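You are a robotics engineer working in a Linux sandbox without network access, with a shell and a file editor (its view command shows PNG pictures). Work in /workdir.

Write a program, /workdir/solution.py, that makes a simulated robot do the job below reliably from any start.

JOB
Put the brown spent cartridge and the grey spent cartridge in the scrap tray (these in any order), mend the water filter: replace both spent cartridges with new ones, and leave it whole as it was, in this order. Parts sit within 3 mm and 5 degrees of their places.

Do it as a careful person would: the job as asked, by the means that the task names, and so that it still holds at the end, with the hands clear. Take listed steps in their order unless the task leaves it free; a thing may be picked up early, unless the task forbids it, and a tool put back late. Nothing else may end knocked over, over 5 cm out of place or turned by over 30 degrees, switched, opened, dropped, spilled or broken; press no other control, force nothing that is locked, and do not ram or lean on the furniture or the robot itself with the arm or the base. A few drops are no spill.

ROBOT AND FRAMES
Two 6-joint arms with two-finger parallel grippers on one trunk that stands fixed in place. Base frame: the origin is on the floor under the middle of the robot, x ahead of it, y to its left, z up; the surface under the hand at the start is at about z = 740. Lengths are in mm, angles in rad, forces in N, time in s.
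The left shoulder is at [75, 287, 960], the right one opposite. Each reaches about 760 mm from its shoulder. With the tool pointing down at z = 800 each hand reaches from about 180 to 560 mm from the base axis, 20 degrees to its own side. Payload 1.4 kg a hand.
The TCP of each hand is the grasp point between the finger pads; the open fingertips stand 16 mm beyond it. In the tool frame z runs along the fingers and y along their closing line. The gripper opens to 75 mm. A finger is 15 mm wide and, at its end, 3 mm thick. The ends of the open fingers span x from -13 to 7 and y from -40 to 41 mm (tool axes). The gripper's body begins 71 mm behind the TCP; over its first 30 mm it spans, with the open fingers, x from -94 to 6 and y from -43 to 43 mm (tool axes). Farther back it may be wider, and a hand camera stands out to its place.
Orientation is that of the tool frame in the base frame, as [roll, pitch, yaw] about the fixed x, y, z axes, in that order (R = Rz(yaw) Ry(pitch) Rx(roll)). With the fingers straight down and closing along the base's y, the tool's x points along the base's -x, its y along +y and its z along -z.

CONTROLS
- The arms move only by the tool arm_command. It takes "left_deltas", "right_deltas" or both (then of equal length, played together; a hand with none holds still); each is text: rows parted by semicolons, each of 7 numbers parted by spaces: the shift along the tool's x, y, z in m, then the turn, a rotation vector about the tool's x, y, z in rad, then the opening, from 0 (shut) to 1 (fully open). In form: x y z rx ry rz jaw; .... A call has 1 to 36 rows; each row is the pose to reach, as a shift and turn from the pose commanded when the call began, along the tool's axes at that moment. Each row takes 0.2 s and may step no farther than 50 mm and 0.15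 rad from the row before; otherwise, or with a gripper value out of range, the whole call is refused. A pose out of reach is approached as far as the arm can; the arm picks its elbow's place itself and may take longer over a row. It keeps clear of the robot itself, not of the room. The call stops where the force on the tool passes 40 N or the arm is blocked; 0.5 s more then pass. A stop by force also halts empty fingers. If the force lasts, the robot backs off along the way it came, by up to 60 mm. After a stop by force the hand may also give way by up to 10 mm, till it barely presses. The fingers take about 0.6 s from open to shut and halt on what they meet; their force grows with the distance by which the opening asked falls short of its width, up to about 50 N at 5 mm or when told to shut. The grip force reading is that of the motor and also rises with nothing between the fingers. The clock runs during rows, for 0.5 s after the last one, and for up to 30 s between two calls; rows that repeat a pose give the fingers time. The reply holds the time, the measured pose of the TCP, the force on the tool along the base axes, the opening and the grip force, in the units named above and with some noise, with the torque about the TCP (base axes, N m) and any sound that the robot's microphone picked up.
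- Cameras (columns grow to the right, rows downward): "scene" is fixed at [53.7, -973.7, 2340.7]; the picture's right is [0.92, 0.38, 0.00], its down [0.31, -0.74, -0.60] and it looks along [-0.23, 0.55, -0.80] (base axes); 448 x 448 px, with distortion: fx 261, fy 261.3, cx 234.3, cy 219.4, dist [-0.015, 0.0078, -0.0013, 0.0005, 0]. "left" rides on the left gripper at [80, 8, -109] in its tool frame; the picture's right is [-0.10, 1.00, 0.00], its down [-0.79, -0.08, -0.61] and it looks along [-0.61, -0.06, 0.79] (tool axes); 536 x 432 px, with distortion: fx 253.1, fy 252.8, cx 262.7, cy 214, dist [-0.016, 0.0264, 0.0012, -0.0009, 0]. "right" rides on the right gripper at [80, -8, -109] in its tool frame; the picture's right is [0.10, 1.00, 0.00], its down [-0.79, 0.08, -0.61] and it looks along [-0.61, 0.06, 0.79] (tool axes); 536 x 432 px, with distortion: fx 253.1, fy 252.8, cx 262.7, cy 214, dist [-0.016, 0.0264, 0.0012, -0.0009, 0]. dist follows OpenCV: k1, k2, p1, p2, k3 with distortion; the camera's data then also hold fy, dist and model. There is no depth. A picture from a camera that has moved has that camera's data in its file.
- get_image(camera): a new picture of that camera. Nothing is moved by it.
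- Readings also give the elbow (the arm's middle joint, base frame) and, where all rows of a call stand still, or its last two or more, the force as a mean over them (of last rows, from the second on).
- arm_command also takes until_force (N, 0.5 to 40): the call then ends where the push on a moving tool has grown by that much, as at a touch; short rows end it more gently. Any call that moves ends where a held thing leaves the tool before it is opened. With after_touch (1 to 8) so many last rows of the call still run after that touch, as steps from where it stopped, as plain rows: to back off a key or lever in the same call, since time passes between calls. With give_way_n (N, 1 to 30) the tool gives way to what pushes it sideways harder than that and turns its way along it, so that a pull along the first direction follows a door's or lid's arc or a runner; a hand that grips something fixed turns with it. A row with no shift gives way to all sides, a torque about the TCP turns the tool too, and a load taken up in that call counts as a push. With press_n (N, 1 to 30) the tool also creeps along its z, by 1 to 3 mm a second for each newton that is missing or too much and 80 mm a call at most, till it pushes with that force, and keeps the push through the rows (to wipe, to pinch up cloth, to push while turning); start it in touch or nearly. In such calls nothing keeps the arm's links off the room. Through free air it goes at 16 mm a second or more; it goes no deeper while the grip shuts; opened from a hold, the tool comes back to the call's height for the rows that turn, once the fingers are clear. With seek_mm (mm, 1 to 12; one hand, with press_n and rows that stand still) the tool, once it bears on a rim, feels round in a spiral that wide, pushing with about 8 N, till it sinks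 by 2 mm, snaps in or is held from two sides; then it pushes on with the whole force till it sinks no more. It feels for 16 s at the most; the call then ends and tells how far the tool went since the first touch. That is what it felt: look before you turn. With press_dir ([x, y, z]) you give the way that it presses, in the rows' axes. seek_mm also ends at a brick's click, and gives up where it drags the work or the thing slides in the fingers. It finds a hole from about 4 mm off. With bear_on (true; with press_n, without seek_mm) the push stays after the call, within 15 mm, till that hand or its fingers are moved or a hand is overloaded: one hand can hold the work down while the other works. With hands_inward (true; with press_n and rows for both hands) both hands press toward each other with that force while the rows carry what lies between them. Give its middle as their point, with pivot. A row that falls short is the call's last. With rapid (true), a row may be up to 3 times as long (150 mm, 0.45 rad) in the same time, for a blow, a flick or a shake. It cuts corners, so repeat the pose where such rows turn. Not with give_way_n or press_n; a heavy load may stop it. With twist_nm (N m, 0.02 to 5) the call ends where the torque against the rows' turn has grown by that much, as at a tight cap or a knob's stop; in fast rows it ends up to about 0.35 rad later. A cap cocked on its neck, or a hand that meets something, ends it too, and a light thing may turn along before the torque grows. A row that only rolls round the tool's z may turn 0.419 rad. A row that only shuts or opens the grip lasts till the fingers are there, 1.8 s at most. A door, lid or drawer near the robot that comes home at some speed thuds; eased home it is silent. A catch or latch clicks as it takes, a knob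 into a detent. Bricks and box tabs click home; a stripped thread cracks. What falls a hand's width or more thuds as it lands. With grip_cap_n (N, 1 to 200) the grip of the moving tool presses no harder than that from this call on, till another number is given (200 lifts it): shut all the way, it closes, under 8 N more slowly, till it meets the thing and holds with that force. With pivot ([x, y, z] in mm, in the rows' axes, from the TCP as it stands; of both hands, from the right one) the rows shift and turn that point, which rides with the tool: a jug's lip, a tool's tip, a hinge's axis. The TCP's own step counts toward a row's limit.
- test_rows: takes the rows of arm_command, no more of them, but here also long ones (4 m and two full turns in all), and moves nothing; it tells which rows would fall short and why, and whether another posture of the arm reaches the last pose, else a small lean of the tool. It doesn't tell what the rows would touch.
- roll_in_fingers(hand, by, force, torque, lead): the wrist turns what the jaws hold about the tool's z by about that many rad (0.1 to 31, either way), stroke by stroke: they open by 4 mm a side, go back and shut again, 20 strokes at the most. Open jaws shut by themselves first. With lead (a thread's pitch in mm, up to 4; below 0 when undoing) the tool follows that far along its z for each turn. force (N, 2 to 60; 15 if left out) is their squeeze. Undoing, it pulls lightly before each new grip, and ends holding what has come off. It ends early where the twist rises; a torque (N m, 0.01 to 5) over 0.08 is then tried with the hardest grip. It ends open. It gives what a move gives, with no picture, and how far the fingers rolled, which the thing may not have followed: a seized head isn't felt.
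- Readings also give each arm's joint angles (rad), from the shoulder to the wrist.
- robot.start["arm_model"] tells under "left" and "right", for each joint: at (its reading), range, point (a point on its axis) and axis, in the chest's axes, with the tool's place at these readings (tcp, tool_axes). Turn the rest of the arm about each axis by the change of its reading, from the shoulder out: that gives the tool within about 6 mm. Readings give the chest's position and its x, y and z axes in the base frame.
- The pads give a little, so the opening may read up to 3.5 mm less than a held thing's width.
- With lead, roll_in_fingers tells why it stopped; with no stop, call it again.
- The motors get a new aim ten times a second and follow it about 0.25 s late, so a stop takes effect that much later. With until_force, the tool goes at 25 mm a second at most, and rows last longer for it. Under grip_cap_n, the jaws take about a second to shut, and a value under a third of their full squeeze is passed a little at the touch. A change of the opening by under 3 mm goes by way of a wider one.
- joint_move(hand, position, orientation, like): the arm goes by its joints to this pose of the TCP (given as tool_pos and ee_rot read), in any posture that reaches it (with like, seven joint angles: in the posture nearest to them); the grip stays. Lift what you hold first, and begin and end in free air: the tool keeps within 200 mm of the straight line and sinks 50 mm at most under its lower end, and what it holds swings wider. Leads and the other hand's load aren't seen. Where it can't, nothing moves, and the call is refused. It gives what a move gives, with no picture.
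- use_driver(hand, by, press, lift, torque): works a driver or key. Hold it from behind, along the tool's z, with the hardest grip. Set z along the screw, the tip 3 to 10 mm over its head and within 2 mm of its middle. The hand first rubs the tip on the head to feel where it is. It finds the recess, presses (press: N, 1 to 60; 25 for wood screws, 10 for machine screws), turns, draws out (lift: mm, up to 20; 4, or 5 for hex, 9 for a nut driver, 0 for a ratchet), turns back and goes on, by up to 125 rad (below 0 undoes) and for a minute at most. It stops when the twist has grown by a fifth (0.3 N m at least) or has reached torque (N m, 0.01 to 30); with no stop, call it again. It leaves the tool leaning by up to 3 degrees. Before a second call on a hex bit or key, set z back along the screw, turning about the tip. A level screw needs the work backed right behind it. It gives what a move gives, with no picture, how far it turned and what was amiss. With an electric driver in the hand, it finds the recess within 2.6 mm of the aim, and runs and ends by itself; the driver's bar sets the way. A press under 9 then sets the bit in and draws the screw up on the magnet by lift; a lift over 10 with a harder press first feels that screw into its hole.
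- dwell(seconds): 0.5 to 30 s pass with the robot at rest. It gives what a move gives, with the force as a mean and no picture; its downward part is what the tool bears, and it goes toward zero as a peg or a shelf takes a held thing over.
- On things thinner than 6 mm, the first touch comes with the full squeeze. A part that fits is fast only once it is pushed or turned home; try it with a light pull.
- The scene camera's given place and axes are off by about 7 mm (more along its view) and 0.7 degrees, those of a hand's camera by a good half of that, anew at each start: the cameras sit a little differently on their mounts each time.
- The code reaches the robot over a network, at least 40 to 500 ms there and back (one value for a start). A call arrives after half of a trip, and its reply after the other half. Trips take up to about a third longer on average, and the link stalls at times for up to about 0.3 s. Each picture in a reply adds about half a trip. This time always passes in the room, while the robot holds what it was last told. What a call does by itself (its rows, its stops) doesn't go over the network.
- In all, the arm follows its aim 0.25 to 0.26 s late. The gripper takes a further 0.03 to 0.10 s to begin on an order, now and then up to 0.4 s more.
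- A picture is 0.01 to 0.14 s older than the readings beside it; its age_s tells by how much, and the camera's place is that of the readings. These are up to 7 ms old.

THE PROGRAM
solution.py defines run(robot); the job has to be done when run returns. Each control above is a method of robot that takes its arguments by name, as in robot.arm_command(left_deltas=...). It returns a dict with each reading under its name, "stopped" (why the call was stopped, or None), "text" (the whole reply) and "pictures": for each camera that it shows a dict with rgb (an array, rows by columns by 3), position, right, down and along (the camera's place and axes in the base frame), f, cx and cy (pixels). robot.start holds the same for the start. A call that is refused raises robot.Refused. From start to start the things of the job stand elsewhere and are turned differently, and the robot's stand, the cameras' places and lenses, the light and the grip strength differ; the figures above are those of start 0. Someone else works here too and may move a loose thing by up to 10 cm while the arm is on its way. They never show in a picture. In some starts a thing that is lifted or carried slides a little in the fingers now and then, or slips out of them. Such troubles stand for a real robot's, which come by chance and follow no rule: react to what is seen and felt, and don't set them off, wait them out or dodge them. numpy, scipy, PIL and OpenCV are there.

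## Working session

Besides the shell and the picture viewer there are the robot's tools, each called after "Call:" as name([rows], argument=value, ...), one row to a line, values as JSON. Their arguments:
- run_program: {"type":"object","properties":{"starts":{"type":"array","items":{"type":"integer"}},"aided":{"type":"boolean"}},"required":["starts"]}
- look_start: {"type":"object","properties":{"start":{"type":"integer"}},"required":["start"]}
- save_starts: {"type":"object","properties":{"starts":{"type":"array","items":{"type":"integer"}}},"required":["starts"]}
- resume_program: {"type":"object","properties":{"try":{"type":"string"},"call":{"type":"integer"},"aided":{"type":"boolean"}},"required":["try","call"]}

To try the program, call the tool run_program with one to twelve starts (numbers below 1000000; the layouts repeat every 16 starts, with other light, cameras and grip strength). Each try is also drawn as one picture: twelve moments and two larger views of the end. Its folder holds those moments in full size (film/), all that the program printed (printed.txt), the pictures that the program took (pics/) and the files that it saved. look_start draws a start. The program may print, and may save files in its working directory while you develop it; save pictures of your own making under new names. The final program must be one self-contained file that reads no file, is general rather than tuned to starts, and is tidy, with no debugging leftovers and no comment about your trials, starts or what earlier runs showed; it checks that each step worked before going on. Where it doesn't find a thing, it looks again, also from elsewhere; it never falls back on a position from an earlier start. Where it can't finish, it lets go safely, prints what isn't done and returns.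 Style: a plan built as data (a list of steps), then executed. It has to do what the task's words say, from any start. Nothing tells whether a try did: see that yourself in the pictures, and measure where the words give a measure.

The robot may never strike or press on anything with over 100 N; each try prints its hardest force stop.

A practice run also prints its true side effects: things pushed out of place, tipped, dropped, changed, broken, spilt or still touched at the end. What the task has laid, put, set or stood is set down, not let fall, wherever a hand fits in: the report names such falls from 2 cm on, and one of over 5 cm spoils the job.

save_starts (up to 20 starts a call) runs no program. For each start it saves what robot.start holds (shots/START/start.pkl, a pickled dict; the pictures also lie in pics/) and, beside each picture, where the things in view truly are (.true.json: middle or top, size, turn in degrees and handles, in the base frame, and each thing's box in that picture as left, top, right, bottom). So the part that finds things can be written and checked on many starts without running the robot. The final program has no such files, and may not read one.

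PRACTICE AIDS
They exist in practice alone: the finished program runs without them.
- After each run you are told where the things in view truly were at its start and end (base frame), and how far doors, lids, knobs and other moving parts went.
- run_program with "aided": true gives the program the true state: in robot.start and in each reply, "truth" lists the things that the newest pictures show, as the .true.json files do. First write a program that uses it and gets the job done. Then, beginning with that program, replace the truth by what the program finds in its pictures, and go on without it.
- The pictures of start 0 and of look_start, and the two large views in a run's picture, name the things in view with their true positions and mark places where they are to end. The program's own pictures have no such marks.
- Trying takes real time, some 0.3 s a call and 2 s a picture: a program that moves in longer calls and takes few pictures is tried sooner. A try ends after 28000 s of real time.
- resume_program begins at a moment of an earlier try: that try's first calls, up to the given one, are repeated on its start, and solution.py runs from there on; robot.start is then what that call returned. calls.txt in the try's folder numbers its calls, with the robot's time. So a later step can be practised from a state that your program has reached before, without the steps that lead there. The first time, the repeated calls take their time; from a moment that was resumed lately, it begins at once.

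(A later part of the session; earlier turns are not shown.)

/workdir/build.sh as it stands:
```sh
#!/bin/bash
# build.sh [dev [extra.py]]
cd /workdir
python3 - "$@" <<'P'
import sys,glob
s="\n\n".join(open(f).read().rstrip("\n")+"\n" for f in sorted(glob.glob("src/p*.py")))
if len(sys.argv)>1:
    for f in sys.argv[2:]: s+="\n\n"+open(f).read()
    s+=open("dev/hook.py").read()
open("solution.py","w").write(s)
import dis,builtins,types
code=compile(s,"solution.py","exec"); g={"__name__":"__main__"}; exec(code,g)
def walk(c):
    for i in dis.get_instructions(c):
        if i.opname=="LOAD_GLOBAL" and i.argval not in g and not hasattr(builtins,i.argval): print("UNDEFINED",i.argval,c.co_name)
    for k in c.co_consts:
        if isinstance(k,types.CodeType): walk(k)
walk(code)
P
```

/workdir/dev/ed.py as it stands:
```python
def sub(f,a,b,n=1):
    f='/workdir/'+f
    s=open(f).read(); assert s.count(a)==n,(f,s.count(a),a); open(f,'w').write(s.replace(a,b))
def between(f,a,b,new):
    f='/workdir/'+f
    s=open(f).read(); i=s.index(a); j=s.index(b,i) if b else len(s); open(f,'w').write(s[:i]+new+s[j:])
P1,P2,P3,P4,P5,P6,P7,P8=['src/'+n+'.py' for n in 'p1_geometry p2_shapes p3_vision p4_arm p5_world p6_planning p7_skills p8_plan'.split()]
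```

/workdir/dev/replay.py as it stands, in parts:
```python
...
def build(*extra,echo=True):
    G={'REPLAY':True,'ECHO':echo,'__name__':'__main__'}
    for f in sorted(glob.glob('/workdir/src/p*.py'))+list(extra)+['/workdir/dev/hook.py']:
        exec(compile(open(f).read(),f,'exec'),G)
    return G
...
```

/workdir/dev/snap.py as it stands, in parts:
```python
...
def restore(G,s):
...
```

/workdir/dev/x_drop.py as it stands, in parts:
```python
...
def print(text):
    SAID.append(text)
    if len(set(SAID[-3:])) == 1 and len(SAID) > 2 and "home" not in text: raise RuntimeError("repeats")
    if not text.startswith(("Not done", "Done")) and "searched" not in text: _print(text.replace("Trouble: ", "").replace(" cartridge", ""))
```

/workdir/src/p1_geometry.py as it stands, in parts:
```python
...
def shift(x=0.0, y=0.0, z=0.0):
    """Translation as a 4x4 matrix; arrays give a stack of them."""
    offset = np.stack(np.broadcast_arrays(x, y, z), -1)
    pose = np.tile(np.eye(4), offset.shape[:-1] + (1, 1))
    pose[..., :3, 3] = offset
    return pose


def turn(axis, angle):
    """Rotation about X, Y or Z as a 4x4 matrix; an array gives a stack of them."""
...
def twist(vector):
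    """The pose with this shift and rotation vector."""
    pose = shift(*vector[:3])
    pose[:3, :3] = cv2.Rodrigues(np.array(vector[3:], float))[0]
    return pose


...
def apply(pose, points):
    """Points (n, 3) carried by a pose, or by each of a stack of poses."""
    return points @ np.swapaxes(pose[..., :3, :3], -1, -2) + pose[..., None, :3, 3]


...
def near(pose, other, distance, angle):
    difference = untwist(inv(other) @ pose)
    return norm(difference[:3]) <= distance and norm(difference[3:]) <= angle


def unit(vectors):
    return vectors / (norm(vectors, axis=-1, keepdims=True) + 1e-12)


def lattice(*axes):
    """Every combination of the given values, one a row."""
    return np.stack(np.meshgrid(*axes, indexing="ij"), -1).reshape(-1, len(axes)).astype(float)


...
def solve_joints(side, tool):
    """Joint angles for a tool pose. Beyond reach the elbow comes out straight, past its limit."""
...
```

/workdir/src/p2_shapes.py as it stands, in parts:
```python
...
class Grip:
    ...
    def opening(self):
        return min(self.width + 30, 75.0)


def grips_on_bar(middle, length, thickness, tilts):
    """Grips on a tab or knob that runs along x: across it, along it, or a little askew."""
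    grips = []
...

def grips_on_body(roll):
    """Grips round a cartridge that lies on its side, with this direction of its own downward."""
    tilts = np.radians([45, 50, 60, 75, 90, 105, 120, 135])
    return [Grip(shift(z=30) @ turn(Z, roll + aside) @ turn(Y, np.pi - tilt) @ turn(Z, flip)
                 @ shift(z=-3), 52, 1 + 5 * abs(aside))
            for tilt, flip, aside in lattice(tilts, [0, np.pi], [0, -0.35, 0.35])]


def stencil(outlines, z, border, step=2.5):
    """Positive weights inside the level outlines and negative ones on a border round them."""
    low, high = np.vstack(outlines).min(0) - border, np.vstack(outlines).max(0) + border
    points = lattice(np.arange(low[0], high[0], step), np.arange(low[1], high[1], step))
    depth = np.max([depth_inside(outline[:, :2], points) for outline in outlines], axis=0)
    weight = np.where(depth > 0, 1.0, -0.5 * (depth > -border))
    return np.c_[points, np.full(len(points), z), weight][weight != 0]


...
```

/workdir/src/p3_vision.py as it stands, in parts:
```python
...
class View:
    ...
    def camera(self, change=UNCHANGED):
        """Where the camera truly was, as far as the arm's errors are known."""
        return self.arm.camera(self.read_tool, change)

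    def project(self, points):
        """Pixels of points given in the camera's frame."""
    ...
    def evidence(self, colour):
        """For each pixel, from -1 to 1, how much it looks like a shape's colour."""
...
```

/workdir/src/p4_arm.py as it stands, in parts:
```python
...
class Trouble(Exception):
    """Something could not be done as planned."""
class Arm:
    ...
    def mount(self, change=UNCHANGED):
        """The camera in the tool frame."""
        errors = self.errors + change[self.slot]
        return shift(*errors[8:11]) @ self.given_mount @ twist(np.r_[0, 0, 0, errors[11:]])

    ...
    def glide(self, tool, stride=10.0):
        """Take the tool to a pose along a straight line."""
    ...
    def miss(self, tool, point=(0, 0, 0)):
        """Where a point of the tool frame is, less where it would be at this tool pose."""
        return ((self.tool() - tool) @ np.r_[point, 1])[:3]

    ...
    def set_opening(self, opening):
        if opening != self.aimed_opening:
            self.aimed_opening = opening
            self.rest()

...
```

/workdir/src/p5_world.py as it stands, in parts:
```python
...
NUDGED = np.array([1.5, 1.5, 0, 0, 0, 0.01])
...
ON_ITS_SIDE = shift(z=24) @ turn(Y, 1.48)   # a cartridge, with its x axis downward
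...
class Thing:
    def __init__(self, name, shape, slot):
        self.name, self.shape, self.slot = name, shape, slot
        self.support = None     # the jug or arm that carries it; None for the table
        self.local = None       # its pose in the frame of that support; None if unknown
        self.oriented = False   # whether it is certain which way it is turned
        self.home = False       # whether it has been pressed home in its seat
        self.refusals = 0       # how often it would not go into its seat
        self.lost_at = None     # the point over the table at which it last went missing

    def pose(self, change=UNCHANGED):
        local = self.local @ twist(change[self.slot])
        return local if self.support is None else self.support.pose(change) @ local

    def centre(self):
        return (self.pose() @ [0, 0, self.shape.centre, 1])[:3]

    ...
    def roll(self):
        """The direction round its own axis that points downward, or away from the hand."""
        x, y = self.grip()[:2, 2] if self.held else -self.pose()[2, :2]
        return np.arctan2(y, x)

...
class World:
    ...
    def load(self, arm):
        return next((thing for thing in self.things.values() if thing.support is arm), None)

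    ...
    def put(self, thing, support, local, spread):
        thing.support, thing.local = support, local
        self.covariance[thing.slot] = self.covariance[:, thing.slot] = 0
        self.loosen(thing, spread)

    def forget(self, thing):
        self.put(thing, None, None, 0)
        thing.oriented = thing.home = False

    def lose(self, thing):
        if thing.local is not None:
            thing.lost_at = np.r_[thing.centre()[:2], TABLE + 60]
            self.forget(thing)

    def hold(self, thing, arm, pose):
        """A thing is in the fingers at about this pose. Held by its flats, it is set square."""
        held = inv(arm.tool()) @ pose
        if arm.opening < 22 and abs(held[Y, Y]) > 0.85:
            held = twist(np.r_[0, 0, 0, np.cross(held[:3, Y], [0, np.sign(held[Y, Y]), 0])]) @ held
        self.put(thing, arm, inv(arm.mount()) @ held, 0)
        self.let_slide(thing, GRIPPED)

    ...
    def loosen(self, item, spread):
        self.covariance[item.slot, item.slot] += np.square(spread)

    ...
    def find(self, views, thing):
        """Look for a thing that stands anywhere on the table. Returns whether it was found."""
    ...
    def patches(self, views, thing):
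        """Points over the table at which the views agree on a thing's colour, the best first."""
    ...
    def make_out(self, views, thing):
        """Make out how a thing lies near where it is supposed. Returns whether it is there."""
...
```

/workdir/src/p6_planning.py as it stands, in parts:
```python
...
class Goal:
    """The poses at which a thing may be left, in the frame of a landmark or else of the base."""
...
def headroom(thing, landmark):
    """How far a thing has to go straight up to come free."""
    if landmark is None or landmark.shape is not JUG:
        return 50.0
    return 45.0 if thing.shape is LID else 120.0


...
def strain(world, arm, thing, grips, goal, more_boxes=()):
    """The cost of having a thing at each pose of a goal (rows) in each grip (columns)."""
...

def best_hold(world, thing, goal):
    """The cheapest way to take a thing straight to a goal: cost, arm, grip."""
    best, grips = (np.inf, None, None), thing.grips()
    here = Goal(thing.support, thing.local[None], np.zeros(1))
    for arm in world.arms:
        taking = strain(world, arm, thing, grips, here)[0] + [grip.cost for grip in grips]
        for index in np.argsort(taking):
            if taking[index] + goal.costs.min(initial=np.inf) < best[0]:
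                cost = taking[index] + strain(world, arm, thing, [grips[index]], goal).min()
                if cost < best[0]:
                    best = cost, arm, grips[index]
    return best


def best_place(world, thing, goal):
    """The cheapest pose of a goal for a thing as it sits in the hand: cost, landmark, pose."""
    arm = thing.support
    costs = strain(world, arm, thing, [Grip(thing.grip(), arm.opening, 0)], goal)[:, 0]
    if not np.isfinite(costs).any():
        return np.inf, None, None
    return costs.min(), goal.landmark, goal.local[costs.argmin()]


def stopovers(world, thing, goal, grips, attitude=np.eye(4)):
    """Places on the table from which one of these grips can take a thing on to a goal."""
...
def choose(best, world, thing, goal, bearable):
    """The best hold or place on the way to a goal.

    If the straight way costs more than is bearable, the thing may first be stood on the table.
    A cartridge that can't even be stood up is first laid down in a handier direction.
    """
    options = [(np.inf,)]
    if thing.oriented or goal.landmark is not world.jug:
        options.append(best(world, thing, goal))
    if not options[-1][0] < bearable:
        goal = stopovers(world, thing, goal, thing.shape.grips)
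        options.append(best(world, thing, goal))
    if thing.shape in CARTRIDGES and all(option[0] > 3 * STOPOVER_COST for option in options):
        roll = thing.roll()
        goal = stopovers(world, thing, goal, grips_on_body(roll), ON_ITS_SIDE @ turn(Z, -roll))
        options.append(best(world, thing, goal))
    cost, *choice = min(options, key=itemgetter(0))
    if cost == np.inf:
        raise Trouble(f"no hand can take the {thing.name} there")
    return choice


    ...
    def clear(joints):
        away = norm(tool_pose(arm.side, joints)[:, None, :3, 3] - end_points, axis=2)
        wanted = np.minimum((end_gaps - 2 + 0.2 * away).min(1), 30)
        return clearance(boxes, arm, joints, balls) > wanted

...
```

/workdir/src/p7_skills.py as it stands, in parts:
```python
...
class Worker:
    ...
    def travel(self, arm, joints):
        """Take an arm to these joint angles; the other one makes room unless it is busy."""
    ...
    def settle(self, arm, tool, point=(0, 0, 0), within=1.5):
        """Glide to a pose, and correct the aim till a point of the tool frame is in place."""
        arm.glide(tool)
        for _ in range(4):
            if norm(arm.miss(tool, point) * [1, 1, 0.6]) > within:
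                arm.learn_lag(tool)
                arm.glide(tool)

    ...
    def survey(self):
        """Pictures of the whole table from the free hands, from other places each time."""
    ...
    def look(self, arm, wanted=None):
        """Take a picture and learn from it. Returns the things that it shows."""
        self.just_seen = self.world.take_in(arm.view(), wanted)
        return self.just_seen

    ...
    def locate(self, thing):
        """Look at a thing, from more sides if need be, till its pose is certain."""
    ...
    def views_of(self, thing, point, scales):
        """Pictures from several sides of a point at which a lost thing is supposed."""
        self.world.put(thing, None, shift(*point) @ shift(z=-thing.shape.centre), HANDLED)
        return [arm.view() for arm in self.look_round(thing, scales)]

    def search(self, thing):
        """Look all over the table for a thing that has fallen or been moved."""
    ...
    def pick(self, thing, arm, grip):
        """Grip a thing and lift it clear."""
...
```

```bash
cd /workdir && cat src/p7_skills.py; cat dev/ed.py; cat dev/x_drop.py; cat n.sh s.sh
```

```text
# ---------------------------------------------------------------- what the robot can do

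PARKED = np.array([0.8, -0.3, 1.7, 1.3, 0, 0])
# Swing and wrist pitch of the left arm as it looks over the table; the right one mirrors it.
SURVEY = ((0.35, 1.44), (-0.3, 1.44), (-0.95, 1.44), (-0.7, 1.25), (0.0, 1.25))
SURVEY_SHIFTS = ((0, 0), (0.25, 0.2), (-0.2, 0.3), (0.65, -0.1))    # of swing and shoulder
NOTCH_SEARCH = 0.035 * np.array([0, 1, -1, -2, 2, 3, -3, -4, 4])
ATTEMPTS = 16
ERROR_DRIFT = np.repeat([0.0007, 0], [6, 8])


@dataclass
class Stroke:
    """One move in working a part into its seat; all in the seat's axes."""
    offset: tuple = (0, 0, 0)
    dip: tuple = (0, 0)         # of the part's x and y axes
    force: tuple = (0, 0, 0)
    at: tuple = (0, 0, 0)       # the point of the part that bears
    wiggle: float = 0.0

    def pose(self, side):
        return (shift(*np.multiply(self.offset, [1, side, 1])) @ turn(Y, self.dip[0])
                @ turn(X, -side * self.dip[1]))


# The lid fits more closely than the arm can aim. So one corner is dipped into the jug and slid
# into the jug's corner; the walls then guide the lid as it is laid flat and pressed.
LID_POISED = Stroke((-5, -4, 20), (0.05, 0.07))
LID_STROKES = (
    Stroke((-5, -4, 7), (0.05, 0.07), (0, 0, -3), (100, 45, 0)),
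    Stroke((-5, 0, 7), (0.05, 0.07), (0, 4, -3), (100, 45, 0)),
    Stroke((-5, 0, 5), (0.05, 0), (0, 3.5, -5), (100, 0, 0)),
    Stroke((0, 0, 5), (0.05, 0), (6, 0, -5), (100, 0, 0)),
    Stroke(force=(6, 0, -8), at=(10, 0, 0), wiggle=0.04),
    Stroke(force=(0, 0, -17), at=(10, 0, 0)),
)


class Worker:
    def __init__(self, robot):
        self.world = World(robot)
        self.parked = set()
        self.just_seen = []
        self.troubled = False
        self.survey_shifts = cycle(SURVEY_SHIFTS)
        for arm in self.world.arms:
            self.world.observe_fingers(View(arm, robot.start["pictures"][arm.name]))

    # Moving

    def park(self, arm):
        if arm not in self.parked:
            arm.fly(route(self.world, arm, PARKED * [arm.side, 1, 1, 1, 1, 1]))
            self.parked.add(arm)

    def travel(self, arm, joints):
        """Take an arm to these joint angles; the other one makes room unless it is busy."""
        other = self.world.other(arm)
        if self.world.load(other) is None:
            self.park(other)
        self.parked.discard(arm)
        arm.fly(route(self.world, arm, joints))
        self.world.loosen(arm, ERROR_DRIFT)

    def settle(self, arm, tool, point=(0, 0, 0), within=1.5):
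        """Glide to a pose, and correct the aim till a point of the tool frame is in place."""
        arm.glide(tool)
        for _ in range(4):
            if norm(arm.miss(tool, point) * [1, 1, 0.6]) > within:
                arm.learn_lag(tool)
                arm.glide(tool)

    def get_ready(self):
        """Raise both hands over anything on the table and turn them out of each other's way."""
        for arm in self.world.arms:
            if arm.tool()[2, 3] < TABLE + 250:
                arm.rise(TABLE + 270 - arm.tool()[2, 3])
            self.park(arm)

    # Looking

    def free_arms(self):
        return [arm for arm in self.world.arms if self.world.load(arm) is None]

    def survey(self):
        """Pictures of the whole table from the free hands, from other places each time."""
        views, (aside, forward) = [], next(self.survey_shifts)
        middle = (np.abs(MAP_POINTS[..., :2] - [500, 0]) < [180, 250]).all(-1)
        for arm in self.free_arms():
            arm.set_opening(0)
            colours = []
            for swing, pitch in SURVEY:
                self.travel(arm, np.array([arm.side * (swing + aside), forward - 0.13,
                                           1.57 - forward, pitch, 0, 0]))
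                view = arm.view()
                shown = middle & (view.from_above(view.open_mask(), TABLE) > 0.99)
                colours.append([view.from_above(channel, TABLE)[shown]
                                for channel in cv2.split(view.rgb)])
                views.append(view)
            arm.table_colour = table_colour(np.hstack(colours).T)
        return views

    def find_everything(self):
        world = self.world
        missing = [world.lid, world.tray, world.sheet, *world.cartridges[2:]]
        for _ in SURVEY_SHIFTS:
            views = self.survey()
            missing = [thing for thing in missing if not world.find(views, thing)]
            if not missing:
                world.map_table(views)
                return
        raise Trouble(f"the {missing[0].name} is nowhere to be seen")

    def look(self, arm, wanted=None):
        """Take a picture and learn from it. Returns the things that it shows."""
        self.just_seen = self.world.take_in(arm.view(), wanted)
        return self.just_seen

    def look_round(self, thing, scales):
        """Take free hands to one viewpoint after another, and yield the arm each time."""
        arms, used = self.free_arms(), []
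        distance = 230 if thing.shape in CARTRIDGES else 300 if len(arms) == 2 else 400
        for scale in scales:
            choice = viewpoint(self.world, arms, thing, scale * distance, used)
            if choice is not None:
                self.travel(*choice)
                used.append(choice[0].pose()[:3, 3])
                yield choice[0]
            for arm in set(self.world.arms) - set(arms):
                self.park(arm)

    def sure_of(self, thing):
        """Whether the last picture tells how to take a thing. The jug tells it for a spent one."""
        witness = thing.base if thing.shape is SPENT_CARTRIDGE else thing
        return bool({thing, witness} & set(self.just_seen)) and (thing.oriented or thing.tumbled)

    def locate(self, thing):
        """Look at a thing, from more sides if need be, till its pose is certain."""
        if thing.local is not None:
            for arm in self.look_round(thing, (1, 1, 1.4, 1, 1.7, 1)):
                self.look(arm, thing)
                if self.sure_of(thing):
                    return
        self.search(thing)
        raise Trouble(f"the {thing.name} had to be searched for")

    def views_of(self, thing, point, scales):
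        """Pictures from several sides of a point at which a lost thing is supposed."""
        self.world.put(thing, None, shift(*point) @ shift(z=-thing.shape.centre), HANDLED)
        return [arm.view() for arm in self.look_round(thing, scales)]

    def search(self, thing):
        """Look all over the table for a thing that has fallen or been moved."""
        world, views = self.world, self.survey()
        if not thing.shape.grips or thing is world.lid and thing.home:
            if world.find(views, thing):
                return
        else:
            world.lose(thing)
            views += self.views_of(thing, thing.lost_at, (1.7, 1.7, 1.7))
            world.forget(thing)
            for point in list(islice(world.patches(views, thing), 4)):
                close = self.views_of(thing, point, (1.1, 1.1, 1.1, 1.3))
                if len(close) >= 2 and world.make_out(close, thing):
                    return
            world.forget(thing)
        raise Trouble(f"the {thing.name} is nowhere to be seen")

    # Handling

    def pick(self, thing, arm, grip):
        """Grip a thing and lift it clear."""
        world, lift, planned = self.world, headroom(thing, thing.support), thing.pose()

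        def check_unmoved():
            if not near(thing.pose(), planned, 15, 0.25):
                raise Trouble(f"the {thing.name} has moved")

        def approach():
            check_unmoved()
            arm.set_opening(grip.opening)
            self.travel(arm, solve_joints(arm.side, shift(z=min(lift, 50)) @ planned @ grip.tool))
            return self.look(arm)

        if not {thing, thing.base} & set(approach()):
            self.locate(thing)
            approach()
        check_unmoved()
        self.settle(arm, shift(z=24) @ thing.pose() @ grip.tool)
        self.look(arm)
        check_unmoved()
        self.settle(arm, thing.pose() @ grip.tool)
        arm.set_opening(0)
        if abs(arm.opening - grip.width) > 10:
            self.let_go(arm, thing, grip.opening)
            thing.oriented = False
            if thing.tumbled:
                world.lose(thing)
            raise Trouble(f"the fingers missed the {thing.name}")
        thing.home = False
        world.loosen(thing.base, NUDGED)
        world.hold(thing, arm, thing.pose())
        arm.rise(lift)
        self.check_hold(thing)

    def check_hold(self, thing):
        """See how the thing now sits in the fingers. Returns all that the picture shows."""
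        if thing.support.empty:
            raise Trouble(f"the {thing.name} has slipped out")
        self.world.let_slide(thing, SLID)
        return self.look(thing.support)

    def let_go(self, arm, thing, opening):
        arm.set_opening(min(opening, FULL_OPENING))
        arm.rise(thing.top() + 42 - arm.tool()[2, 3])

    def place(self, thing, landmark, local):
        """Set the held thing down at a pose in the landmark's frame and let go."""
        world, arm, above = self.world, thing.support, shift(z=headroom(thing, landmark))
        planned = target = local if landmark is None else landmark.pose() @ local
        self.travel(arm, solve_joints(arm.side, above @ planned @ thing.grip()))
        if landmark not in self.check_hold(thing) + [None]:
            self.locate(landmark)
        if landmark is not None:
            target = landmark.pose() @ local
        if not near(target, planned, 12, 0.1):
            raise Trouble(f"the {landmark.name} has moved")
        if arm in self.parked:
            self.travel(arm, solve_joints(arm.side, above @ target @ thing.grip()))
            self.check_hold(thing)
        if landmark is world.jug:
            self.seat(thing, local)
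        else:
            self.carry(thing, shift(z=12) @ target, within=2.5)
            arm.glide(shift(z=-4) @ target @ thing.grip(), stride=5)
            world.put(thing, None, target, HANDLED if thing.lying else SET_DOWN)
        self.let_go(arm, thing, arm.opening + 30)
        self.look(arm)

    def carry(self, thing, pose, within):
        self.settle(thing.support, pose @ thing.grip(), inv(thing.grip())[:3, 3], within)

    def stroke(self, thing, seat, stroke, side=1):
        seat, mirror = self.world.jug.pose() @ seat, np.array([1, side, 1])
        thing.support.press(seat @ stroke.pose(side) @ thing.grip(),
                            seat[:3, :3] @ (mirror * stroke.force),
                            apply(inv(thing.grip()), mirror * [stroke.at])[0], stroke.wiggle)

    def seat(self, thing, seat):
        """Work the held thing into its seat in the jug, or else draw it back."""
        world, arm = self.world, thing.support
        thing.home = (self.click_on if thing is world.lid else self.insert)(thing, seat)
        world.loosen(world.jug, NUDGED if thing.home else 3 * NUDGED)
        if not thing.home:
            thing.refusals += 1
            thing.oriented = thing.refusals % 4 > 0     # in doubt, it is set down and taken anew
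            top = (world.jug.pose() @ seat)[2, 3] + headroom(thing, world.jug)
            arm.rise(top - thing.pose()[2, 3])
            raise Trouble(f"the {thing.name} did not go home")
        arm.glide(shift(z=-1) @ arm.tool())
        world.put(thing, world.jug, inv(world.jug.pose()) @ thing.pose(), HANDLED)

    def insert(self, cartridge, socket):
        """Lower a cartridge, turn it till its rib finds the notch and press it down.

        Returns whether it went in.
        """
        def sinks(seat, height):
            goal = jug.pose() @ seat @ shift(z=height)
            cartridge.support.glide(goal @ cartridge.grip(), stride=5)
            return (inv(goal) @ cartridge.pose())[2, 3] < 12

        jug = self.world.jug
        self.carry(cartridge, jug.pose() @ socket @ shift(z=80), within=2.5)
        self.check_hold(cartridge)
        self.carry(cartridge, jug.pose() @ socket @ shift(z=63), within=1.2)
        if sinks(socket, 34):
            for seat in socket @ turn(Z, NOTCH_SEARCH):
                if sinks(seat, 9) and sinks(seat, -2):
                    self.stroke(cartridge, seat, Stroke(force=(0, 0, -12)))
                    return True
        return False

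    def click_on(self, lid, seat):
        """Work the lid into the jug and press it down. Returns whether it clicked."""
        side, lid.support.heard = (-1) ** lid.refusals, ""
        self.carry(lid, self.world.jug.pose() @ seat @ LID_POISED.pose(side), within=1.5)
        for stroke in LID_STROKES:
            self.stroke(lid, seat, stroke, side)
        return any(sound in lid.support.heard for sound in ("snap", "click"))

    def recover(self):
        """After a trouble: note what has slipped out, and lift the hands out of tight places."""
        world, self.just_seen = self.world, []
        for arm in world.arms:
            if world.load(arm) is not None:
                arm.rest()
                if arm.empty:
                    world.lose(world.load(arm))
            gap = clearance(world.obstacles(arm), arm, arm.joints(), laden(world, arm))
            if gap < 10 or arm.tool()[2, 3] < TABLE + 130:
                arm.rise(50)

    def bring(self, thing, spots, done):
        """Move a thing to one of spots(world, thing), till done(world, thing) is seen to hold."""
        world = self.world
        for _ in range(ATTEMPTS):
            try:
                if self.troubled:
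                    self.recover()
                    self.troubled = False
                if not thing.held:
                    if not self.sure_of(thing):
                        self.locate(thing)
                    if done(world, thing):
                        return
                    goal = spots(world, thing)
                    self.pick(thing, *choose(best_hold, world, thing, goal, STOPOVER_COST))
                goal = spots(world, thing)
                self.place(thing, *choose(best_place, world, thing, goal, 2 * STOPOVER_COST))
            except Trouble as trouble:
                print(f"Trouble: {trouble}")
                self.troubled = True
        raise Trouble(f"{ATTEMPTS} attempts with the {thing.name} were in vain")

    def stand_back(self):
        """Set down whatever is still held, and take both hands clear."""
        world = self.world
        with suppress(Trouble):
            self.recover()
        for arm in world.arms:
            thing = world.load(arm)
            with suppress(Trouble):
                if thing is not None:
                    goal = table_spots(world, thing)
                    self.place(thing, *choose(best_place, world, thing, goal, np.inf))
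            with suppress(Trouble):
                if world.load(arm) is not None:
                    arm.sink()
                    world.put(thing, None, thing.pose(), HANDLED)
                    self.let_go(arm, thing, FULL_OPENING)
        for arm in world.arms:
            with suppress(Trouble):
                self.park(arm)
def sub(f,a,b,n=1):
    f='/workdir/'+f
    s=open(f).read(); assert s.count(a)==n,(f,s.count(a),a); open(f,'w').write(s.replace(a,b))
def between(f,a,b,new):
    f='/workdir/'+f
    s=open(f).read(); i=s.index(a); j=s.index(b,i) if b else len(s); open(f,'w').write(s[:i]+new+s[j:])
P1,P2,P3,P4,P5,P6,P7,P8=['src/'+n+'.py' for n in 'p1_geometry p2_shapes p3_vision p4_arm p5_world p6_planning p7_skills p8_plan'.split()]
# practice only: open the fingers while carrying, once for each listed thing
DROPS = ["rear spent cartridge", "first new cartridge", "second new cartridge", "lid"]
_send, _place, DS = Arm.send, Worker.place, {}
def place(self, thing, *a):
    rng = DS.setdefault("rng", np.random.default_rng(int(abs(self.world.arms[0].given_mount[:3, :3].sum() * 1e7 + self.world.jug.local[0, 3] * 0)) % 100000 + SEED))
    if thing.name in DROPS and (thing.name != "lid" or a[0] is self.world.jug or LID_EARLY):
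        DROPS.remove(thing.name); DS["at"] = thing.support, rng.uniform(0.1, 1.0)
    return _place(self, thing, *a)
def send(self, aims):
    if DS.get("at", [0])[0] is self:
        n = max(1, int(len(aims) * DS.pop("at")[1]))
        _send(self, aims[:n]); note("DROP", self.tool()[:3, 3])
        self.set_opening(min(self.opening + 25, 75)); self.rest(); self.set_opening(0)
        raise Trouble("practice drop")
    return _send(self, aims)
Arm.send, Worker.place = send, place
SEED, LID_EARLY = 2, False
_print, SAID = print, []
def print(text):
    SAID.append(text)
    if len(set(SAID[-3:])) == 1 and len(SAID) > 2 and "home" not in text: raise RuntimeError("repeats")
    if not text.startswith(("Not done", "Done")) and "searched" not in text: _print(text.replace("Trouble: ", "").replace(" cartridge", ""))
#!/bin/bash
# n.sh run from to [grep pattern]
awk -v a=$2 -v b=$3 '{i=substr($1,2)+0; if(i>=a&&i<=b)print}' /workdir/runs/$1/notes.txt | sed 's/  */ /g; s/\[ /[/g; s/ \]/]/g' | grep -E "${4:-.}" | cut -c1-170
#!/bin/bash
/workdir/n.sh $1 ${2:-0} ${3:-9999} "DROP|MAKEOUT [TF]|TROUBLE|PICK|PLACE|HEARD" | grep -v "searched\|practice" | sed 's/ cartridge//; s/MAKEOUT /M/; s/ t=.*//; s/ STOPPED None//; s/ lean 0$//; s/ \[0. 0. 135.\]//; s/HEARD //; s/PICK/^/; s/PLACE/v/; s/ left / L /; s/ right / R /; s/tilt /t/; s/head /h/' | cut -c1-64 | tr '\n' ';'; echo
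```

```bash
cd /workdir && cat dev/mc.py dev/t_grip.py dev/hook.py; ls dev
```

```text
from snap import *
import json,time
G=build(echo=False); globals().update({k:v for k,v in G.items() if k!='__name__'})
def layout(n):
    st=pickle.load(open(f'/workdir/shots/{n}/start.pkl','rb')); w=World(types.SimpleNamespace(start=st)); T=[]
    T=pickle.load(open('layouts.pkl','rb')).get(n,[])
    def pose(t,shape): return shift(*t['centre'])@turn(Z,np.radians(t['yaw']))@shift(*-np.array(TRUE_NAME[shape][1]))
    for th in (w.jug,w.tray,w.sheet):
        ts=[t for t in T if TRUE_NAME[th.shape][0] in t['name']]
        if not ts: return None
        th.local=pose(ts[0],th.shape)
    ts=list({tuple(t['centre']):t for t in T if 'new cart' in t['name']}.values())
    for th,t in zip(w.cartridges[2:],ts): th.local=pose(t,th.shape); th.oriented=True
    for th in w.cartridges[:2]+[w.lid]: w.forget(th)
    back=w.sheet.pose()[:2,1]; w.table_edges=np.array([[*-back,max(-back@t.pose()[:2,3] for t in (w.jug,w.tray))+100]])
    return w if len(ts)==2 else None
def samples(per=12,seed=0):
    rng=np.random.default_rng(seed)
    for n in range(16):
        w=layout(n)
        if w is None: print('skip',n); continue
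        for th in w.cartridges[2:]:
            home=th.local.copy(); k=0
            while k<per:
                p=home[:2,3]+rng.uniform(0,0.5)*(w.jug.local[:2,3]-home[:2,3])+rng.normal(0,55,2)
                th.local=shift(*p,TABLE)@turn(Z,rng.uniform(0,7))@shift(-35)@ON_ITS_SIDE@turn(Z,rng.uniform(0,7))
                pts=apply(th.local,np.vstack([pc.corners for pc in th.shape.pieces.values()]))
                if distance_to(w.boxes([th]),pts).min()>0 and w.inland(p)>0: k+=1; yield n,w,th
            th.local=None
def easiest(w,th):
    gs=th.grips(); here=Goal(None,th.local[None],np.zeros(1))
    c=np.array([strain(w,a,th,gs,here)[0]+[g.cost for g in gs] for a in w.arms]); return c.min(),gs[c.min(0).argmin()]
if __name__=='__main__':
    exec(os.environ.get('X',''))
    t0=time.time();R=[(n,*easiest(w,th),th.centre()) for n,w,th in samples(int(os.environ.get('N',5)))]; c=np.array([r[1] for r in R])
    far=np.array([norm(np.abs(r[3][:2])-ARM_BASE[:2]) for r in R])
    print(len(c),'easy %.2f tight %.2f none %.2f'%((c<20).mean(),((c>=20)&(c<np.inf)).mean(),(c==np.inf).mean()),'tab %.2f'%np.mean([r[2].width<50 for r in R if r[1]<np.inf]),'far of none',np.sort(far[c==np.inf]).astype(int),'%.1fs each'%((time.time()-t0)/len(c)))
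from snap import *
G=build(echo=False); globals().update({k:v for k,v in G.items() if k!='__name__'})
def solved(f):
    w,vs,th,tr=restore(G,pickle.load(open(f,'rb'))); c=f.replace('make_out','solved')
    if os.path.exists(c): sp,th.local,th.oriented=pickle.load(open(c,'rb')); th.support=sp and w.things[sp]
    else: w.make_out(vs,th); pickle.dump((th.support and th.support.name,th.local,th.oriented),open(c,'wb'))
    return w,vs,th
if __name__=='__main__':
  out=[]
  for a in sys.argv[1:]:
    w,vs,th=solved('cases/make_out_'+a+'.pkl'); P=th.pose(); print(a,P[:3,3],'axis',10*P[:3,2],'tab',10*P[:3,0],'jug',w.jug.pose()[:3,3],np.degrees(heading(w.jug.pose())))
    for arm in w.arms:
        R=[]
        for g in th.grips():
            T=shift(z=np.array([0,50.]))@P@g.tool; j=solve_joints(arm.side,T); gap=clearance(w.boxes([th]),arm,j[0],gripper_balls(g.opening,g.width))
            R.append((round(arm.leeway(j).min(),2),round(gap),round(g.width),10*T[0,:3,2],j[0]))
        for r in sorted([r for r in R if r[0]>0],key=lambda r:-r[1])[:2]+sorted([r for r in R if r[1]>0],key=lambda r:-r[0])[:2]: print('  ',arm.name,*r)
    out.append(cv2.resize(plan(G,w,vs),None,fx=2,fy=2))
  mont(out,2)


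# ======== development hook
import pickle, time, traceback, sys
np.set_printoptions(precision=1, suppress=True, linewidth=200)
LOG, NOTES = [], []
def note(*a):
    NOTES.append(f"[{len(LOG)-1}] " + " ".join(str(x) for x in a))
    if globals().get("ECHO"): print(NOTES[-1])
class Proxy:
    def __init__(s, robot):
        s.r, s.start, s.Refused = robot, robot.start, robot.Refused
        LOG.append(("start", {}, robot.start))
    def __getattr__(s, name):
        def call(**k):
            r = getattr(s.r, name)(**k); LOG.append((name, k, r))
            if r.get("heard") or r.get("stopped"): note("  HEARD", r.get("heard"), "STOPPED", r.get("stopped"))
            return r
        return call
TRUE_NAME = {JUG: ("filter jug", (24.5, 0, 71)), LID: ("jug lid", (0, 0, 18.5)), TRAY: ("scrap tray", (0, 0, 15)), SHEET: ("leaflet", (0, 93, 133)),
             NEW_CARTRIDGE: ("new cartridge", (0, -3, 43)), SPENT_CARTRIDGE: ("spent cartridge", (0, -3, 43))}
TRUTH = {}
def describe(thing):
    for n, k, r in LOG[-40:]:
        ts = [t for t in r.get("truth", []) if "centre" in t]
        if n in ("get_image", "start"):
            for name in {t["name"] for t in ts}:
                new = [t for t in ts if t["name"] == name]
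                TRUTH[name] = new + [t for t in TRUTH.get(name, []) if all(norm(np.subtract(t["centre"], u["centre"])) > 45 for u in new)][:2]
    name, c = TRUE_NAME[thing.shape]; P = thing.pose(); p = (P @ [*c, 1])[:3]; yaw = np.degrees(heading(P))
    s = f"{thing.name[:11]} {p} {yaw:.1f} lean {np.degrees(lean(P)):.1f}"
    ts = [t for k, v in TRUTH.items() if name in k for t in v]
    if ts:
        t = min(ts, key=lambda t: norm(p - t["centre"])); m = 180 if thing.shape is TRAY else 360
        s += f" | err {p - t['centre']} {(yaw - t['yaw'] + m / 2) % m - m / 2:.1f} tilt {t['tilt']}"
    return s
def wrap(owner, name, before=None, after=None):
    f = owner[name] if isinstance(owner, dict) else getattr(owner, name)
    def g(*a, **k):
        if before: before(*a, **k)
        r = f(*a, **k)
        if after: after(r, *a, **k)
        return r
    if isinstance(owner, dict): owner[name] = g
    else: setattr(owner, name, g)
LAST = {}
wrap(World, "correct", before=lambda s, fit, e, sl, sp: LAST.update(fit=fit, d2=(lambda d, w: d @ w @ d)(*fit.weigh(e, sp))))
wrap(World, "observe", after=lambda r, s, v, t, *a, **k: note("    see", v.arm.name[0], (f"{len(LAST['fit'].matched)}/{len(LAST['fit'].visible)} d{norm(LAST['fit'].pose[:3,3]):.0f} x{LAST['d2']:.0f} o{int(t.oriented)}" if r else "NO"), describe(t)))
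wrap(World, "relocate", after=lambda r, s, t, *a: note("  RELOCATED", describe(t)))
wrap(World, "find", after=lambda r, s, v, t: note("find", t.name, r))
wrap(World, "observe_fingers", after=lambda r, s, v: note("  fingers", v.arm.name, v.arm.errors[8:11]))
def _glided(r, arm, tool, *a, **k):
    note("    glide", arm.name[0], tool[:3, 3], "miss", arm.miss(tool), np.degrees(untwist(arm.tool() @ inv(tool))[3:]), "F", np.array(LOG[-1][2][arm.name + "_contact_force"]), "w", arm.opening)
wrap(Arm, "glide", after=_glided)
wrap(Worker, "pick", before=lambda s, t, arm, g: note("PICK", arm.name, t.name, f"w{g.width:.0f} tilt {np.degrees(np.pi - lean(g.tool)):.0f} head {np.degrees(heading(g.tool)):.0f} t={LOG[-2][2].get('t')}"))
wrap(Worker, "place", before=lambda s, t, g, p: note("PLACE", t.support.name, t.name, g and g.name, p[:3, 3], f"lean {np.degrees(lean(p)):.0f}"))
def _stroked(r, s, thing, seat, *a, **k):
    arm = thing.support; t = arm.robot.get_image(camera=arm.name).get("truth") if globals().get("STROKE_PICS") else None
    d = untwist(inv(s.world.jug.pose() @ seat) @ thing.pose())
    note("    stroke", d[:3], np.degrees(d[3:]), "F", np.array(LOG[-2 if t else -1][2].get(arm.name + "_mean force", 0)), describe(thing) if t else "")
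wrap(Worker, "stroke", after=_stroked)
wrap(Worker, "locate", before=lambda s, t, *a, **k: note("LOCATE", t.name))
wrap(Worker, "search", before=lambda s, t: note("SEARCH", t.name))
wrap(World, "make_out", before=lambda s, v, t: note("MAKEOUT at", t.centre(), len(v)), after=lambda r, s, v, t: note("MAKEOUT", r))
wrap(World, "fit_views", after=lambda r, s, v, t, p: note("    fitv", r[0], (r[1] @ [0, 0, 43, 1])[:3], r[1][:3, 2] * 10, r[1][:3, 1] * 10))
wrap(Worker, "__init__", after=lambda r, s, robot: LAST.update(worker=s))
wrap(globals(), "best_hold", after=lambda r, w, t, g: note("  best_hold", round(r[0], 1), r[1] and r[1].name, len(g.local)))
wrap(Trouble, "__init__", before=lambda s, *a: note("TROUBLE", *a))
_run = run
def run(robot):
    t0 = time.process_time()
    try: _run(Proxy(robot))
    except Exception: note(traceback.format_exc()); print(NOTES[-1].strip().split("\n")[-1])
    finally:
        note("cpu", round(time.process_time() - t0))
        if not globals().get("REPLAY"):
            pickle.dump(LOG, open("log.pkl", "wb")); open("notes.txt", "w").write("\n".join(NOTES) + "\n")
base0.py
cal.pkl
cal0.py
car0.py
cases
crop.py
e1.py
e2.py
e3.py
e4.py
e5.py
e6.py
ed.py
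env0.py
fin0.py
fr.py
grid.py
hook.py
kin0.py
lags.pkl
lay.py
layouts.pkl
lid0.py
lid1.py
lidposes.pkl
m.png
m_left.png
m_right.png
m_scene.png
mc.py
mk_resume.py
mk_spin.py
mont.py
moves.py
pic.py
pics.py
replay.py
rim0.py
rim1.py
snap.py
spin.pkl
stiff.py
t_all.py
t_case.py
t_col.py
t_find.py
t_grip.py
t_lag.py
t_or.py
t_or2.py
t_pat.py
t_plan.py
t_spin.py
t_tmp.py
vis0.py
x_base.py
x_drop.py
x_lid.py
x_resume.py
x_survey.py
```

```bash
cd /workdir/dev && cat > /tmp/e.py <<'EOF'
from ed import *
between(P2,'def grips_on_body(roll):','def stencil(','''def grips_on_body(roll):
    """Grips round a cartridge that lies on its side, with this direction of its own downward."""
    grips, tilts = [], np.radians([30, 45, *range(50, 121, 10), 135, 150])
    for tilt, flip, z, aside, askew in lattice(tilts, [0, np.pi], [30, 18, 42],
                                               [0, -0.3, 0.3, -0.55, 0.55], [0, -0.35, 0.35]):
        tool = (shift(z=z) @ turn(Z, roll + aside) @ turn(Y, np.pi - tilt) @ turn(Z, flip + askew)
                @ shift(z=-4 - 9 * abs(aside)))
        grips.append(Grip(tool, 52, 1 + 5 * abs(aside) + 8 * abs(askew) + abs(z - 30) / 10))
    return grips


''')
sub(P2,'''        return min(self.width + 30, 75.0)
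''','''        return min(self.width + 30, 75.0)

    def drawn_back(self):
        return Grip(self.tool @ shift(z=-30), self.width, self.cost)
''')
between(P5,'    def hold(self, thing, arm, pose):','        self.put(thing, arm, inv(arm.mount())','''    def hold(self, thing, arm, pose):
        """A thing is in the fingers at about this pose. They set its flats or its body square."""
        held = inv(arm.tool()) @ pose
        across = held[:3, :3] @ (held[Y, :3] * [arm.opening > 22, 1, 0])
        if norm(across) > 0.85:
            held = twist(np.r_[0, 0, 0, np.cross(unit(across), [0, 1, 0])]) @ held
''')
sub(P5,'''        self.lost_at = None     # the point over the table at which it last went missing
''','''        self.lost_at = None     # the point over the table at which it last went missing
        self.sought_at = []     # the points at which it has been looked for in vain
''')
between(P6,'def best_hold(','def best_place(','''def best_hold(world, thing, goal):
    """The cheapest way to take a thing straight to a goal: cost, arm, grip."""
    best, grips = (np.inf, None, None), thing.grips()
    here = Goal(thing.support, thing.local[None], np.zeros(1))
    for arm in world.arms:
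        taking = strain(world, arm, thing, grips, here)[0] + [grip.cost for grip in grips]
        for cost, grip in sorted(zip(taking, grips), key=itemgetter(0)):
            if thing.tumbled and cost < best[0]:
                cost = max(cost, strain(world, arm, thing, [grip.drawn_back()], here).item())
            if cost + goal.costs.min(initial=np.inf) < best[0]:
                cost += strain(world, arm, thing, [grip], goal).min()
                best = min(best, (cost, arm, grip), key=itemgetter(0))
    return best


''')
sub(P6,'''        roll = thing.roll()
        goal = stopovers(world, thing, goal, grips_on_body(roll), ON_ITS_SIDE @ turn(Z, -roll))
''','''        plain = [grip for grip in grips_on_body(thing.roll()) if grip.cost <= 1]
        goal = stopovers(world, thing, goal, plain, ON_ITS_SIDE @ turn(Z, -thing.roll()))
''')
between(P7,'    def search(self, thing):','    # Handling','''    def search(self, thing):
        """Look all over the table for a thing that has fallen or been moved."""
        def visits(point):
            return sum(norm(point - earlier) < 45 for earlier in thing.sought_at)

        world, views = self.world, self.survey()
        if not thing.shape.grips or thing is world.lid and thing.home:
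            if world.find(views, thing):
                return
        else:
            world.lose(thing)
            views += self.views_of(thing, thing.lost_at, (1.7, 1.7, 1.7))
            world.forget(thing)
            for point in sorted(islice(world.patches(views, thing), 8), key=visits)[:4]:
                close = self.views_of(thing, point, (1.1, 1.1, 1.1, 1.3))
                if len(close) >= 2 and world.make_out(close, thing):
                    thing.sought_at.clear()
                    return
                thing.sought_at.append(point)
            world.forget(thing)
        raise Trouble(f"the {thing.name} is nowhere to be seen")

''')
between(P7,'    def pick(self, thing, arm, grip):','        thing.home = False\n        world.loosen(thing.base, NUDGED)','''    def pick(self, thing, arm, grip):
        """Grip a thing and lift it clear."""
        world, lift, planned = self.world, headroom(thing, thing.support), thing.pose()

        def poised():
            """The tool just short of its grip: drawn back from a tumbled thing, else raised."""
            if not near(thing.pose(), planned, 15, 0.25):
                raise Trouble(f"the {thing.name} has moved")
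            if thing.tumbled:
                return thing.pose() @ grip.drawn_back().tool
            return shift(z=24) @ thing.pose() @ grip.tool

        def approach():
            joints = solve_joints(arm.side, shift(z=21) @ poised())
            arm.set_opening(grip.opening)
            self.travel(arm, joints)
            return self.look(arm)

        if not {thing, thing.base} & set(approach()):
            self.locate(thing)
            approach()
        self.settle(arm, poised())
        self.look(arm)
        before, tool = poised(), thing.pose() @ grip.tool
        self.settle(arm, tool)
        if norm(arm.miss(tool)) < 8:
            arm.set_opening(0)
        if abs(arm.opening - grip.width) > 10:
            arm.set_opening(grip.opening)
            arm.glide(before)
            thing.oriented = False
            if thing.tumbled:
                world.lose(thing)
            raise Trouble(f"the fingers missed the {thing.name}")
''')
EOF
PYTHONPATH=. python3 /tmp/e.py && cd .. && ./build.sh dev && cat dev/snap.py dev/t_all.py dev/t_pat.py
```

```text
"""snap.py RUN[:stop]... : keep world state + views of each patches / make_out call in cases/"""
from replay import *
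import io,contextlib,os,types
def state(w,views,thing,log):
    nm=lambda s: None if s is None else s.name
    tr={}
    for n,k,r in log[-40:]:
        for t in r.get('truth',[]):
            if 'centre' in t and n=='get_image': tr[(t['name'],tuple(np.round(np.array(t['centre'])/20)))]=t
    return dict(start=log[0][2],cov=w.covariance.copy(),err=[a.errors.copy() for a in w.arms],tc=[a.table_colour for a in w.arms],rt=[a.read_tool for a in w.arms],
      things={n:(nm(t.support),None if t.local is None else t.local.copy(),t.oriented) for n,t in w.things.items()},edges=w.table_edges,
      views=[(v.arm.name,v.lens,v.opening) for v in views],thing=thing.name,truth=list(tr.values()))
def restore(G,s):
    w=G['World'](types.SimpleNamespace(start=s['start']));w.covariance=s['cov'].copy();w.table_edges=s['edges']
    by={a.name:a for a in w.arms};by.update(w.things);by[None]=None
    for a,e,c,r in zip(w.arms,s['err'],s['tc'],s['rt']): a.errors,a.table_colour,a.read_tool=e.copy(),c,r
    for n,(sp,l,o) in s['things'].items(): t=w.things[n];t.support,t.local,t.oriented=by[sp],l,o
    vs=[]
    for a,p,o in s['views']: v=G['View'](by[a],p);v.opening=o;vs.append(v)
    th=w.things[s['thing']];name=G['TRUE_NAME'][th.shape][0]
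    oth=[(t.pose()@[0,0,43,1])[:3] for t in w.known([th]) if t.shape is th.shape]
    ts=[t for t in s['truth'] if name in t['name'] and all(np.linalg.norm(o-t['centre'])>35 for o in oth)]
    return w,vs,th,(ts[-1] if ts else None)
if __name__=='__main__':
  os.makedirs('cases',exist_ok=True)
  for spec in sys.argv[1:]:
    run,_,stop=spec.partition(':')
    G={'REPLAY':True,'ECHO':False,'__name__':'__main__'};exec(compile(open(f'/workdir/runs/{run}/solution.py').read(),'s','exec'),G)
    for kind in ('patches','make_out'):
        G['wrap'](G['World'],kind,before=lambda w,v,t,*a,kind=kind: pickle.dump(state(w,v,t,G['LOG']),open(f"cases/{kind}_{run}_{len(G['LOG'])-1}.pkl",'wb')))
    with contextlib.redirect_stdout(io.StringIO()):
        try: G['run'](Replay(run,int(stop) if stop else None))
        except End: pass
"""make_out on all cases of a kind; caches solved poses"""
from snap import *
import time,multiprocessing as mp
G=build(echo=False); exec(os.environ.get('X',''),G)
def one(f):
    w,vs,th,tr=restore(G,pickle.load(open(f,'rb')))
    if sys.argv[1] not in th.name or not tr: return
    c=np.array(tr['centre']); d=np.linalg.norm(th.centre()-c)
    if (d>80)!=bool(os.environ.get('FALSE')): return
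    del G['NOTES'][:];ok=w.make_out(vs,th); m=max(int(n.split()[2]) for n in G['NOTES'] if 'fitv' in n)
    if ok and d<=80: pickle.dump((th.support and th.support.name,th.local,th.oriented),open(f.replace('make_out','solved'),'wb'))
    bad=ok and (abs(np.degrees(G['lean'](th.pose()))-tr['tilt'])>8 or np.linalg.norm((th.pose()@[*G['TRUE_NAME'][th.shape][1],1])[:3]-c)>30)
    return f"{f[16:-4].replace('start','')}:{m}{'' if ok else ' NO'}{' BAD' if bad else ''}"
if __name__=='__main__':
    with mp.Pool(2) as p: print('  '.join(r for r in p.map(one,sorted(glob.glob('cases/make_out_*')),1) if r))
from snap import *
import multiprocessing as mp
G=build(echo=False); exec(os.environ.get('X',''),G)
def one(f):
    w,vs,th,tr=restore(G,pickle.load(open(f,'rb')))
    if sys.argv[1] not in th.name or not tr: return
    d=[np.linalg.norm(p-tr['centre']) for p in G['islice'](w.patches(vs,th),12)]
    return f"{f[15:-4].replace('start','')}:{next((i for i,x in enumerate(d) if x<62),'NO')}"
if __name__=='__main__':
    with mp.Pool(2) as p: print('  '.join(r for r in p.map(one,sorted(glob.glob('cases/patches_*')),1) if r))
```

```bash
cd /workdir/dev && export OMP_NUM_THREADS=1 && cat t_case.py && ls cases | grep make_out | tr '\n' ' ' && cat > /tmp/v.py <<'EOF'
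from snap import *
G=build(echo=False); globals().update({k:v for k,v in G.items() if k!='__name__'})
out=[]
for a in sys.argv[1:]:
    w,vs,th,tr=restore(G,pickle.load(open('cases/make_out_'+a+'.pkl','rb'))); print(tr['name'],tr['centre'],tr['tilt'],th.centre())
    r1,r2=[],[]
    for v in vs:
        u=v.project(apply(inv(v.camera()),np.array([tr['centre']],float)))[0]
        ev=v.evidence(th.shape.colour); e=np.dstack([ev*127+127]*3)
        for r,im in ((r1,v.rgb),(r2,e)):
            r.append(cv2.resize(cv2.getRectSubPix(np.clip(im,0,255).astype(np.uint8),(150,150),tuple(u.astype(float))),None,fx=1.7,fy=1.7))
    out+=[np.hstack(r1),np.hstack(r2)]
cv2.imwrite('m.png',np.vstack(out)[...,::-1])
EOF
PYTHONPATH=. python3 /tmp/v.py 040_start14_152 040_start15_144
```

```text
from snap import *
import time
G=build(echo=False);G.update(eval(os.environ.get('P','{}')));out=[]
for f in sum((sorted(glob.glob('cases/'+a)) for a in sys.argv[1:]),[]):
    w,vs,th,tr=restore(G,pickle.load(open(f,'rb')));t0=time.time();c=np.array(tr['centre']) if tr else np.zeros(3)
    if 'patches' in f:
        print(f[6:-4],th.name[:11],c,[int(np.linalg.norm(p-c)) for p in G['islice'](w.patches(vs,th),5)],'%.0fs'%(time.time()-t0))
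    else:
        d=np.linalg.norm(th.centre()-c)
        if d>80 and not os.environ.get('ALL'): continue
        p=th.centre();del G['NOTES'][:];ok=w.make_out(vs,th)
        print(f[6:-4],th.name[:11],'off %.0f'%d,ok,sorted([int(n.split()[2]) for n in G['NOTES'] if 'fitv' in n])[::-1][:5],tr and (tr['tilt'],tr['yaw']),ok and ((th.pose()@[*G['TRUE_NAME'][th.shape][1],1])[:3]-c,round(np.degrees(G['lean'](th.pose()))),round(np.degrees(G['heading'](th.pose()))),th.oriented),'%.0fs'%(time.time()-t0))
        if os.environ.get('SHOW') or not ok:
          for ev in (0,1):
            for v in (vs*2)[:4]:
                im=draw(G,w,v,things=[th])[::-1,::-1] if ok else v.rgb.clip(0,255).astype(np.uint8)[...,::-1]
                if ev: im=np.dstack([127+127*v.evidence(th.shape.colour)*w.mask(v,th)]*3).astype(np.uint8)
                u=v.project((np.linalg.inv(v.camera())@[*p,1])[:3]);k=2 if th is w.lid else 1
                out.append(cv2.resize(cv2.getRectSubPix(np.ascontiguousarray(im),(170*k,170*k),tuple(u.astype(float))),(170,170))[::-1,::-1])
if out: mont(out,8)
make_out_033_start17_107.pkl make_out_033_start17_116.pkl make_out_033_start17_125.pkl make_out_033_start17_156.pkl make_out_033_start17_164.pkl make_out_033_start17_98.pkl make_out_033_start18_103.pkl make_out_033_start18_111.pkl make_out_033_start18_141.pkl make_out_033_start18_150.pkl make_out_033_start18_94.pkl make_out_033_start21_97.pkl make_out_034_start17_118.pkl make_out_034_start17_220.pkl make_out_034_start17_337.pkl make_out_034_start18_115.pkl make_out_034_start18_123.pkl make_out_034_start18_132.pkl make_out_034_start18_142.pkl make_out_034_start18_173.pkl make_out_034_start18_182.pkl make_out_034_start18_191.pkl make_out_034_start18_200.pkl make_out_034_start18_231.pkl make_out_034_start18_299.pkl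 make_out_034_start18_378.pkl make_out_034_start21_119.pkl make_out_034_start21_127.pkl make_out_034_start21_157.pkl make_out_034_start21_167.pkl make_out_034_start21_176.pkl make_out_034_start21_206.pkl make_out_034_start21_215.pkl make_out_034_start22_112.pkl make_out_034_start22_121.pkl make_out_034_start22_130.pkl make_out_034_start22_183.pkl make_out_034_start22_315.pkl make_out_034_start22_512.pkl make_out_035_start10_142.pkl make_out_035_start10_211.pkl make_out_035_start10_73.pkl make_out_035_start11_161.pkl make_out_035_start11_75.pkl make_out_035_start12_160.pkl make_out_035_start12_227.pkl make_out_035_start12_322.pkl make_out_035_start12_364.pkl make_out_035_start12_408.pkl make_out_035_start12_72.pkl make_out_035_start12_80.pkl make_out_035_start8_116.pkl make_out_035_start8_161.pkl make_out_035_start8_73.pkl make_out_035_start9_118.pkl make_out_035_start9_211.pkl make_out_035_start9_219.pkl make_out_035_start9_228.pkl make_out_035_start9_237.pkl make_out_035_start9_267.pkl make_out_035_start9_342.pkl make_out_035_start9_552.pkl make_out_036_start41_139.pkl make_out_036_start41_148.pkl make_out_036_start41_179.pkl make_out_036_start41_189.pkl make_out_036_start41_221.pkl make_out_036_start41_230.pkl make_out_040_start14_152.pkl make_out_040_start14_226.pkl make_out_040_start14_301.pkl make_out_040_start14_396.pkl make_out_040_start14_453.pkl make_out_040_start14_511.pkl make_out_040_start14_518.pkl make_out_040_start14_555.pkl make_out_040_start14_564.pkl make_out_040_start14_601.pkl make_out_040_start14_610.pkl make_out_040_start14_82.pkl make_out_040_start15_117.pkl make_out_040_start15_126.pkl make_out_040_start15_135.pkl make_out_040_start15_144.pkl make_out_040_start15_174.pkl make_out_040_start15_182.pkl make_out_040_start15_191.pkl make_out_040_start15_199.pkl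 make_out_040_start15_229.pkl make_out_040_start15_237.pkl make_out_040_start15_247.pkl make_out_040_start15_256.pkl make_out_040_start16_119.pkl make_out_040_start16_217.pkl make_out_040_start16_301.pkl make_out_040_start16_310.pkl make_out_040_start16_320.pkl make_out_040_start16_329.pkl make_out_040_start27_113.pkl make_out_040_start27_196.pkl make_out_040_start41_128.pkl make_out_040_start41_137.pkl make_out_040_start41_147.pkl make_out_040_start41_156.pkl make_out_040_start41_192.pkl make_out_040_start41_268.pkl make_out_040_start41_371.pkl make_out_040_start41_425.pkl make_out_040_start41_532.pkl Traceback (most recent call last):
  File "/tmp/v.py", line 1, in <module>
    from snap import *
  File "/workdir/dev/snap.py", line 2, in <module>
    from replay import *
  File "/workdir/dev/replay.py", line 2, in <module>
    import glob,pickle,sys,numpy as np,cv2
ModuleNotFoundError: No module named 'cv2'
```

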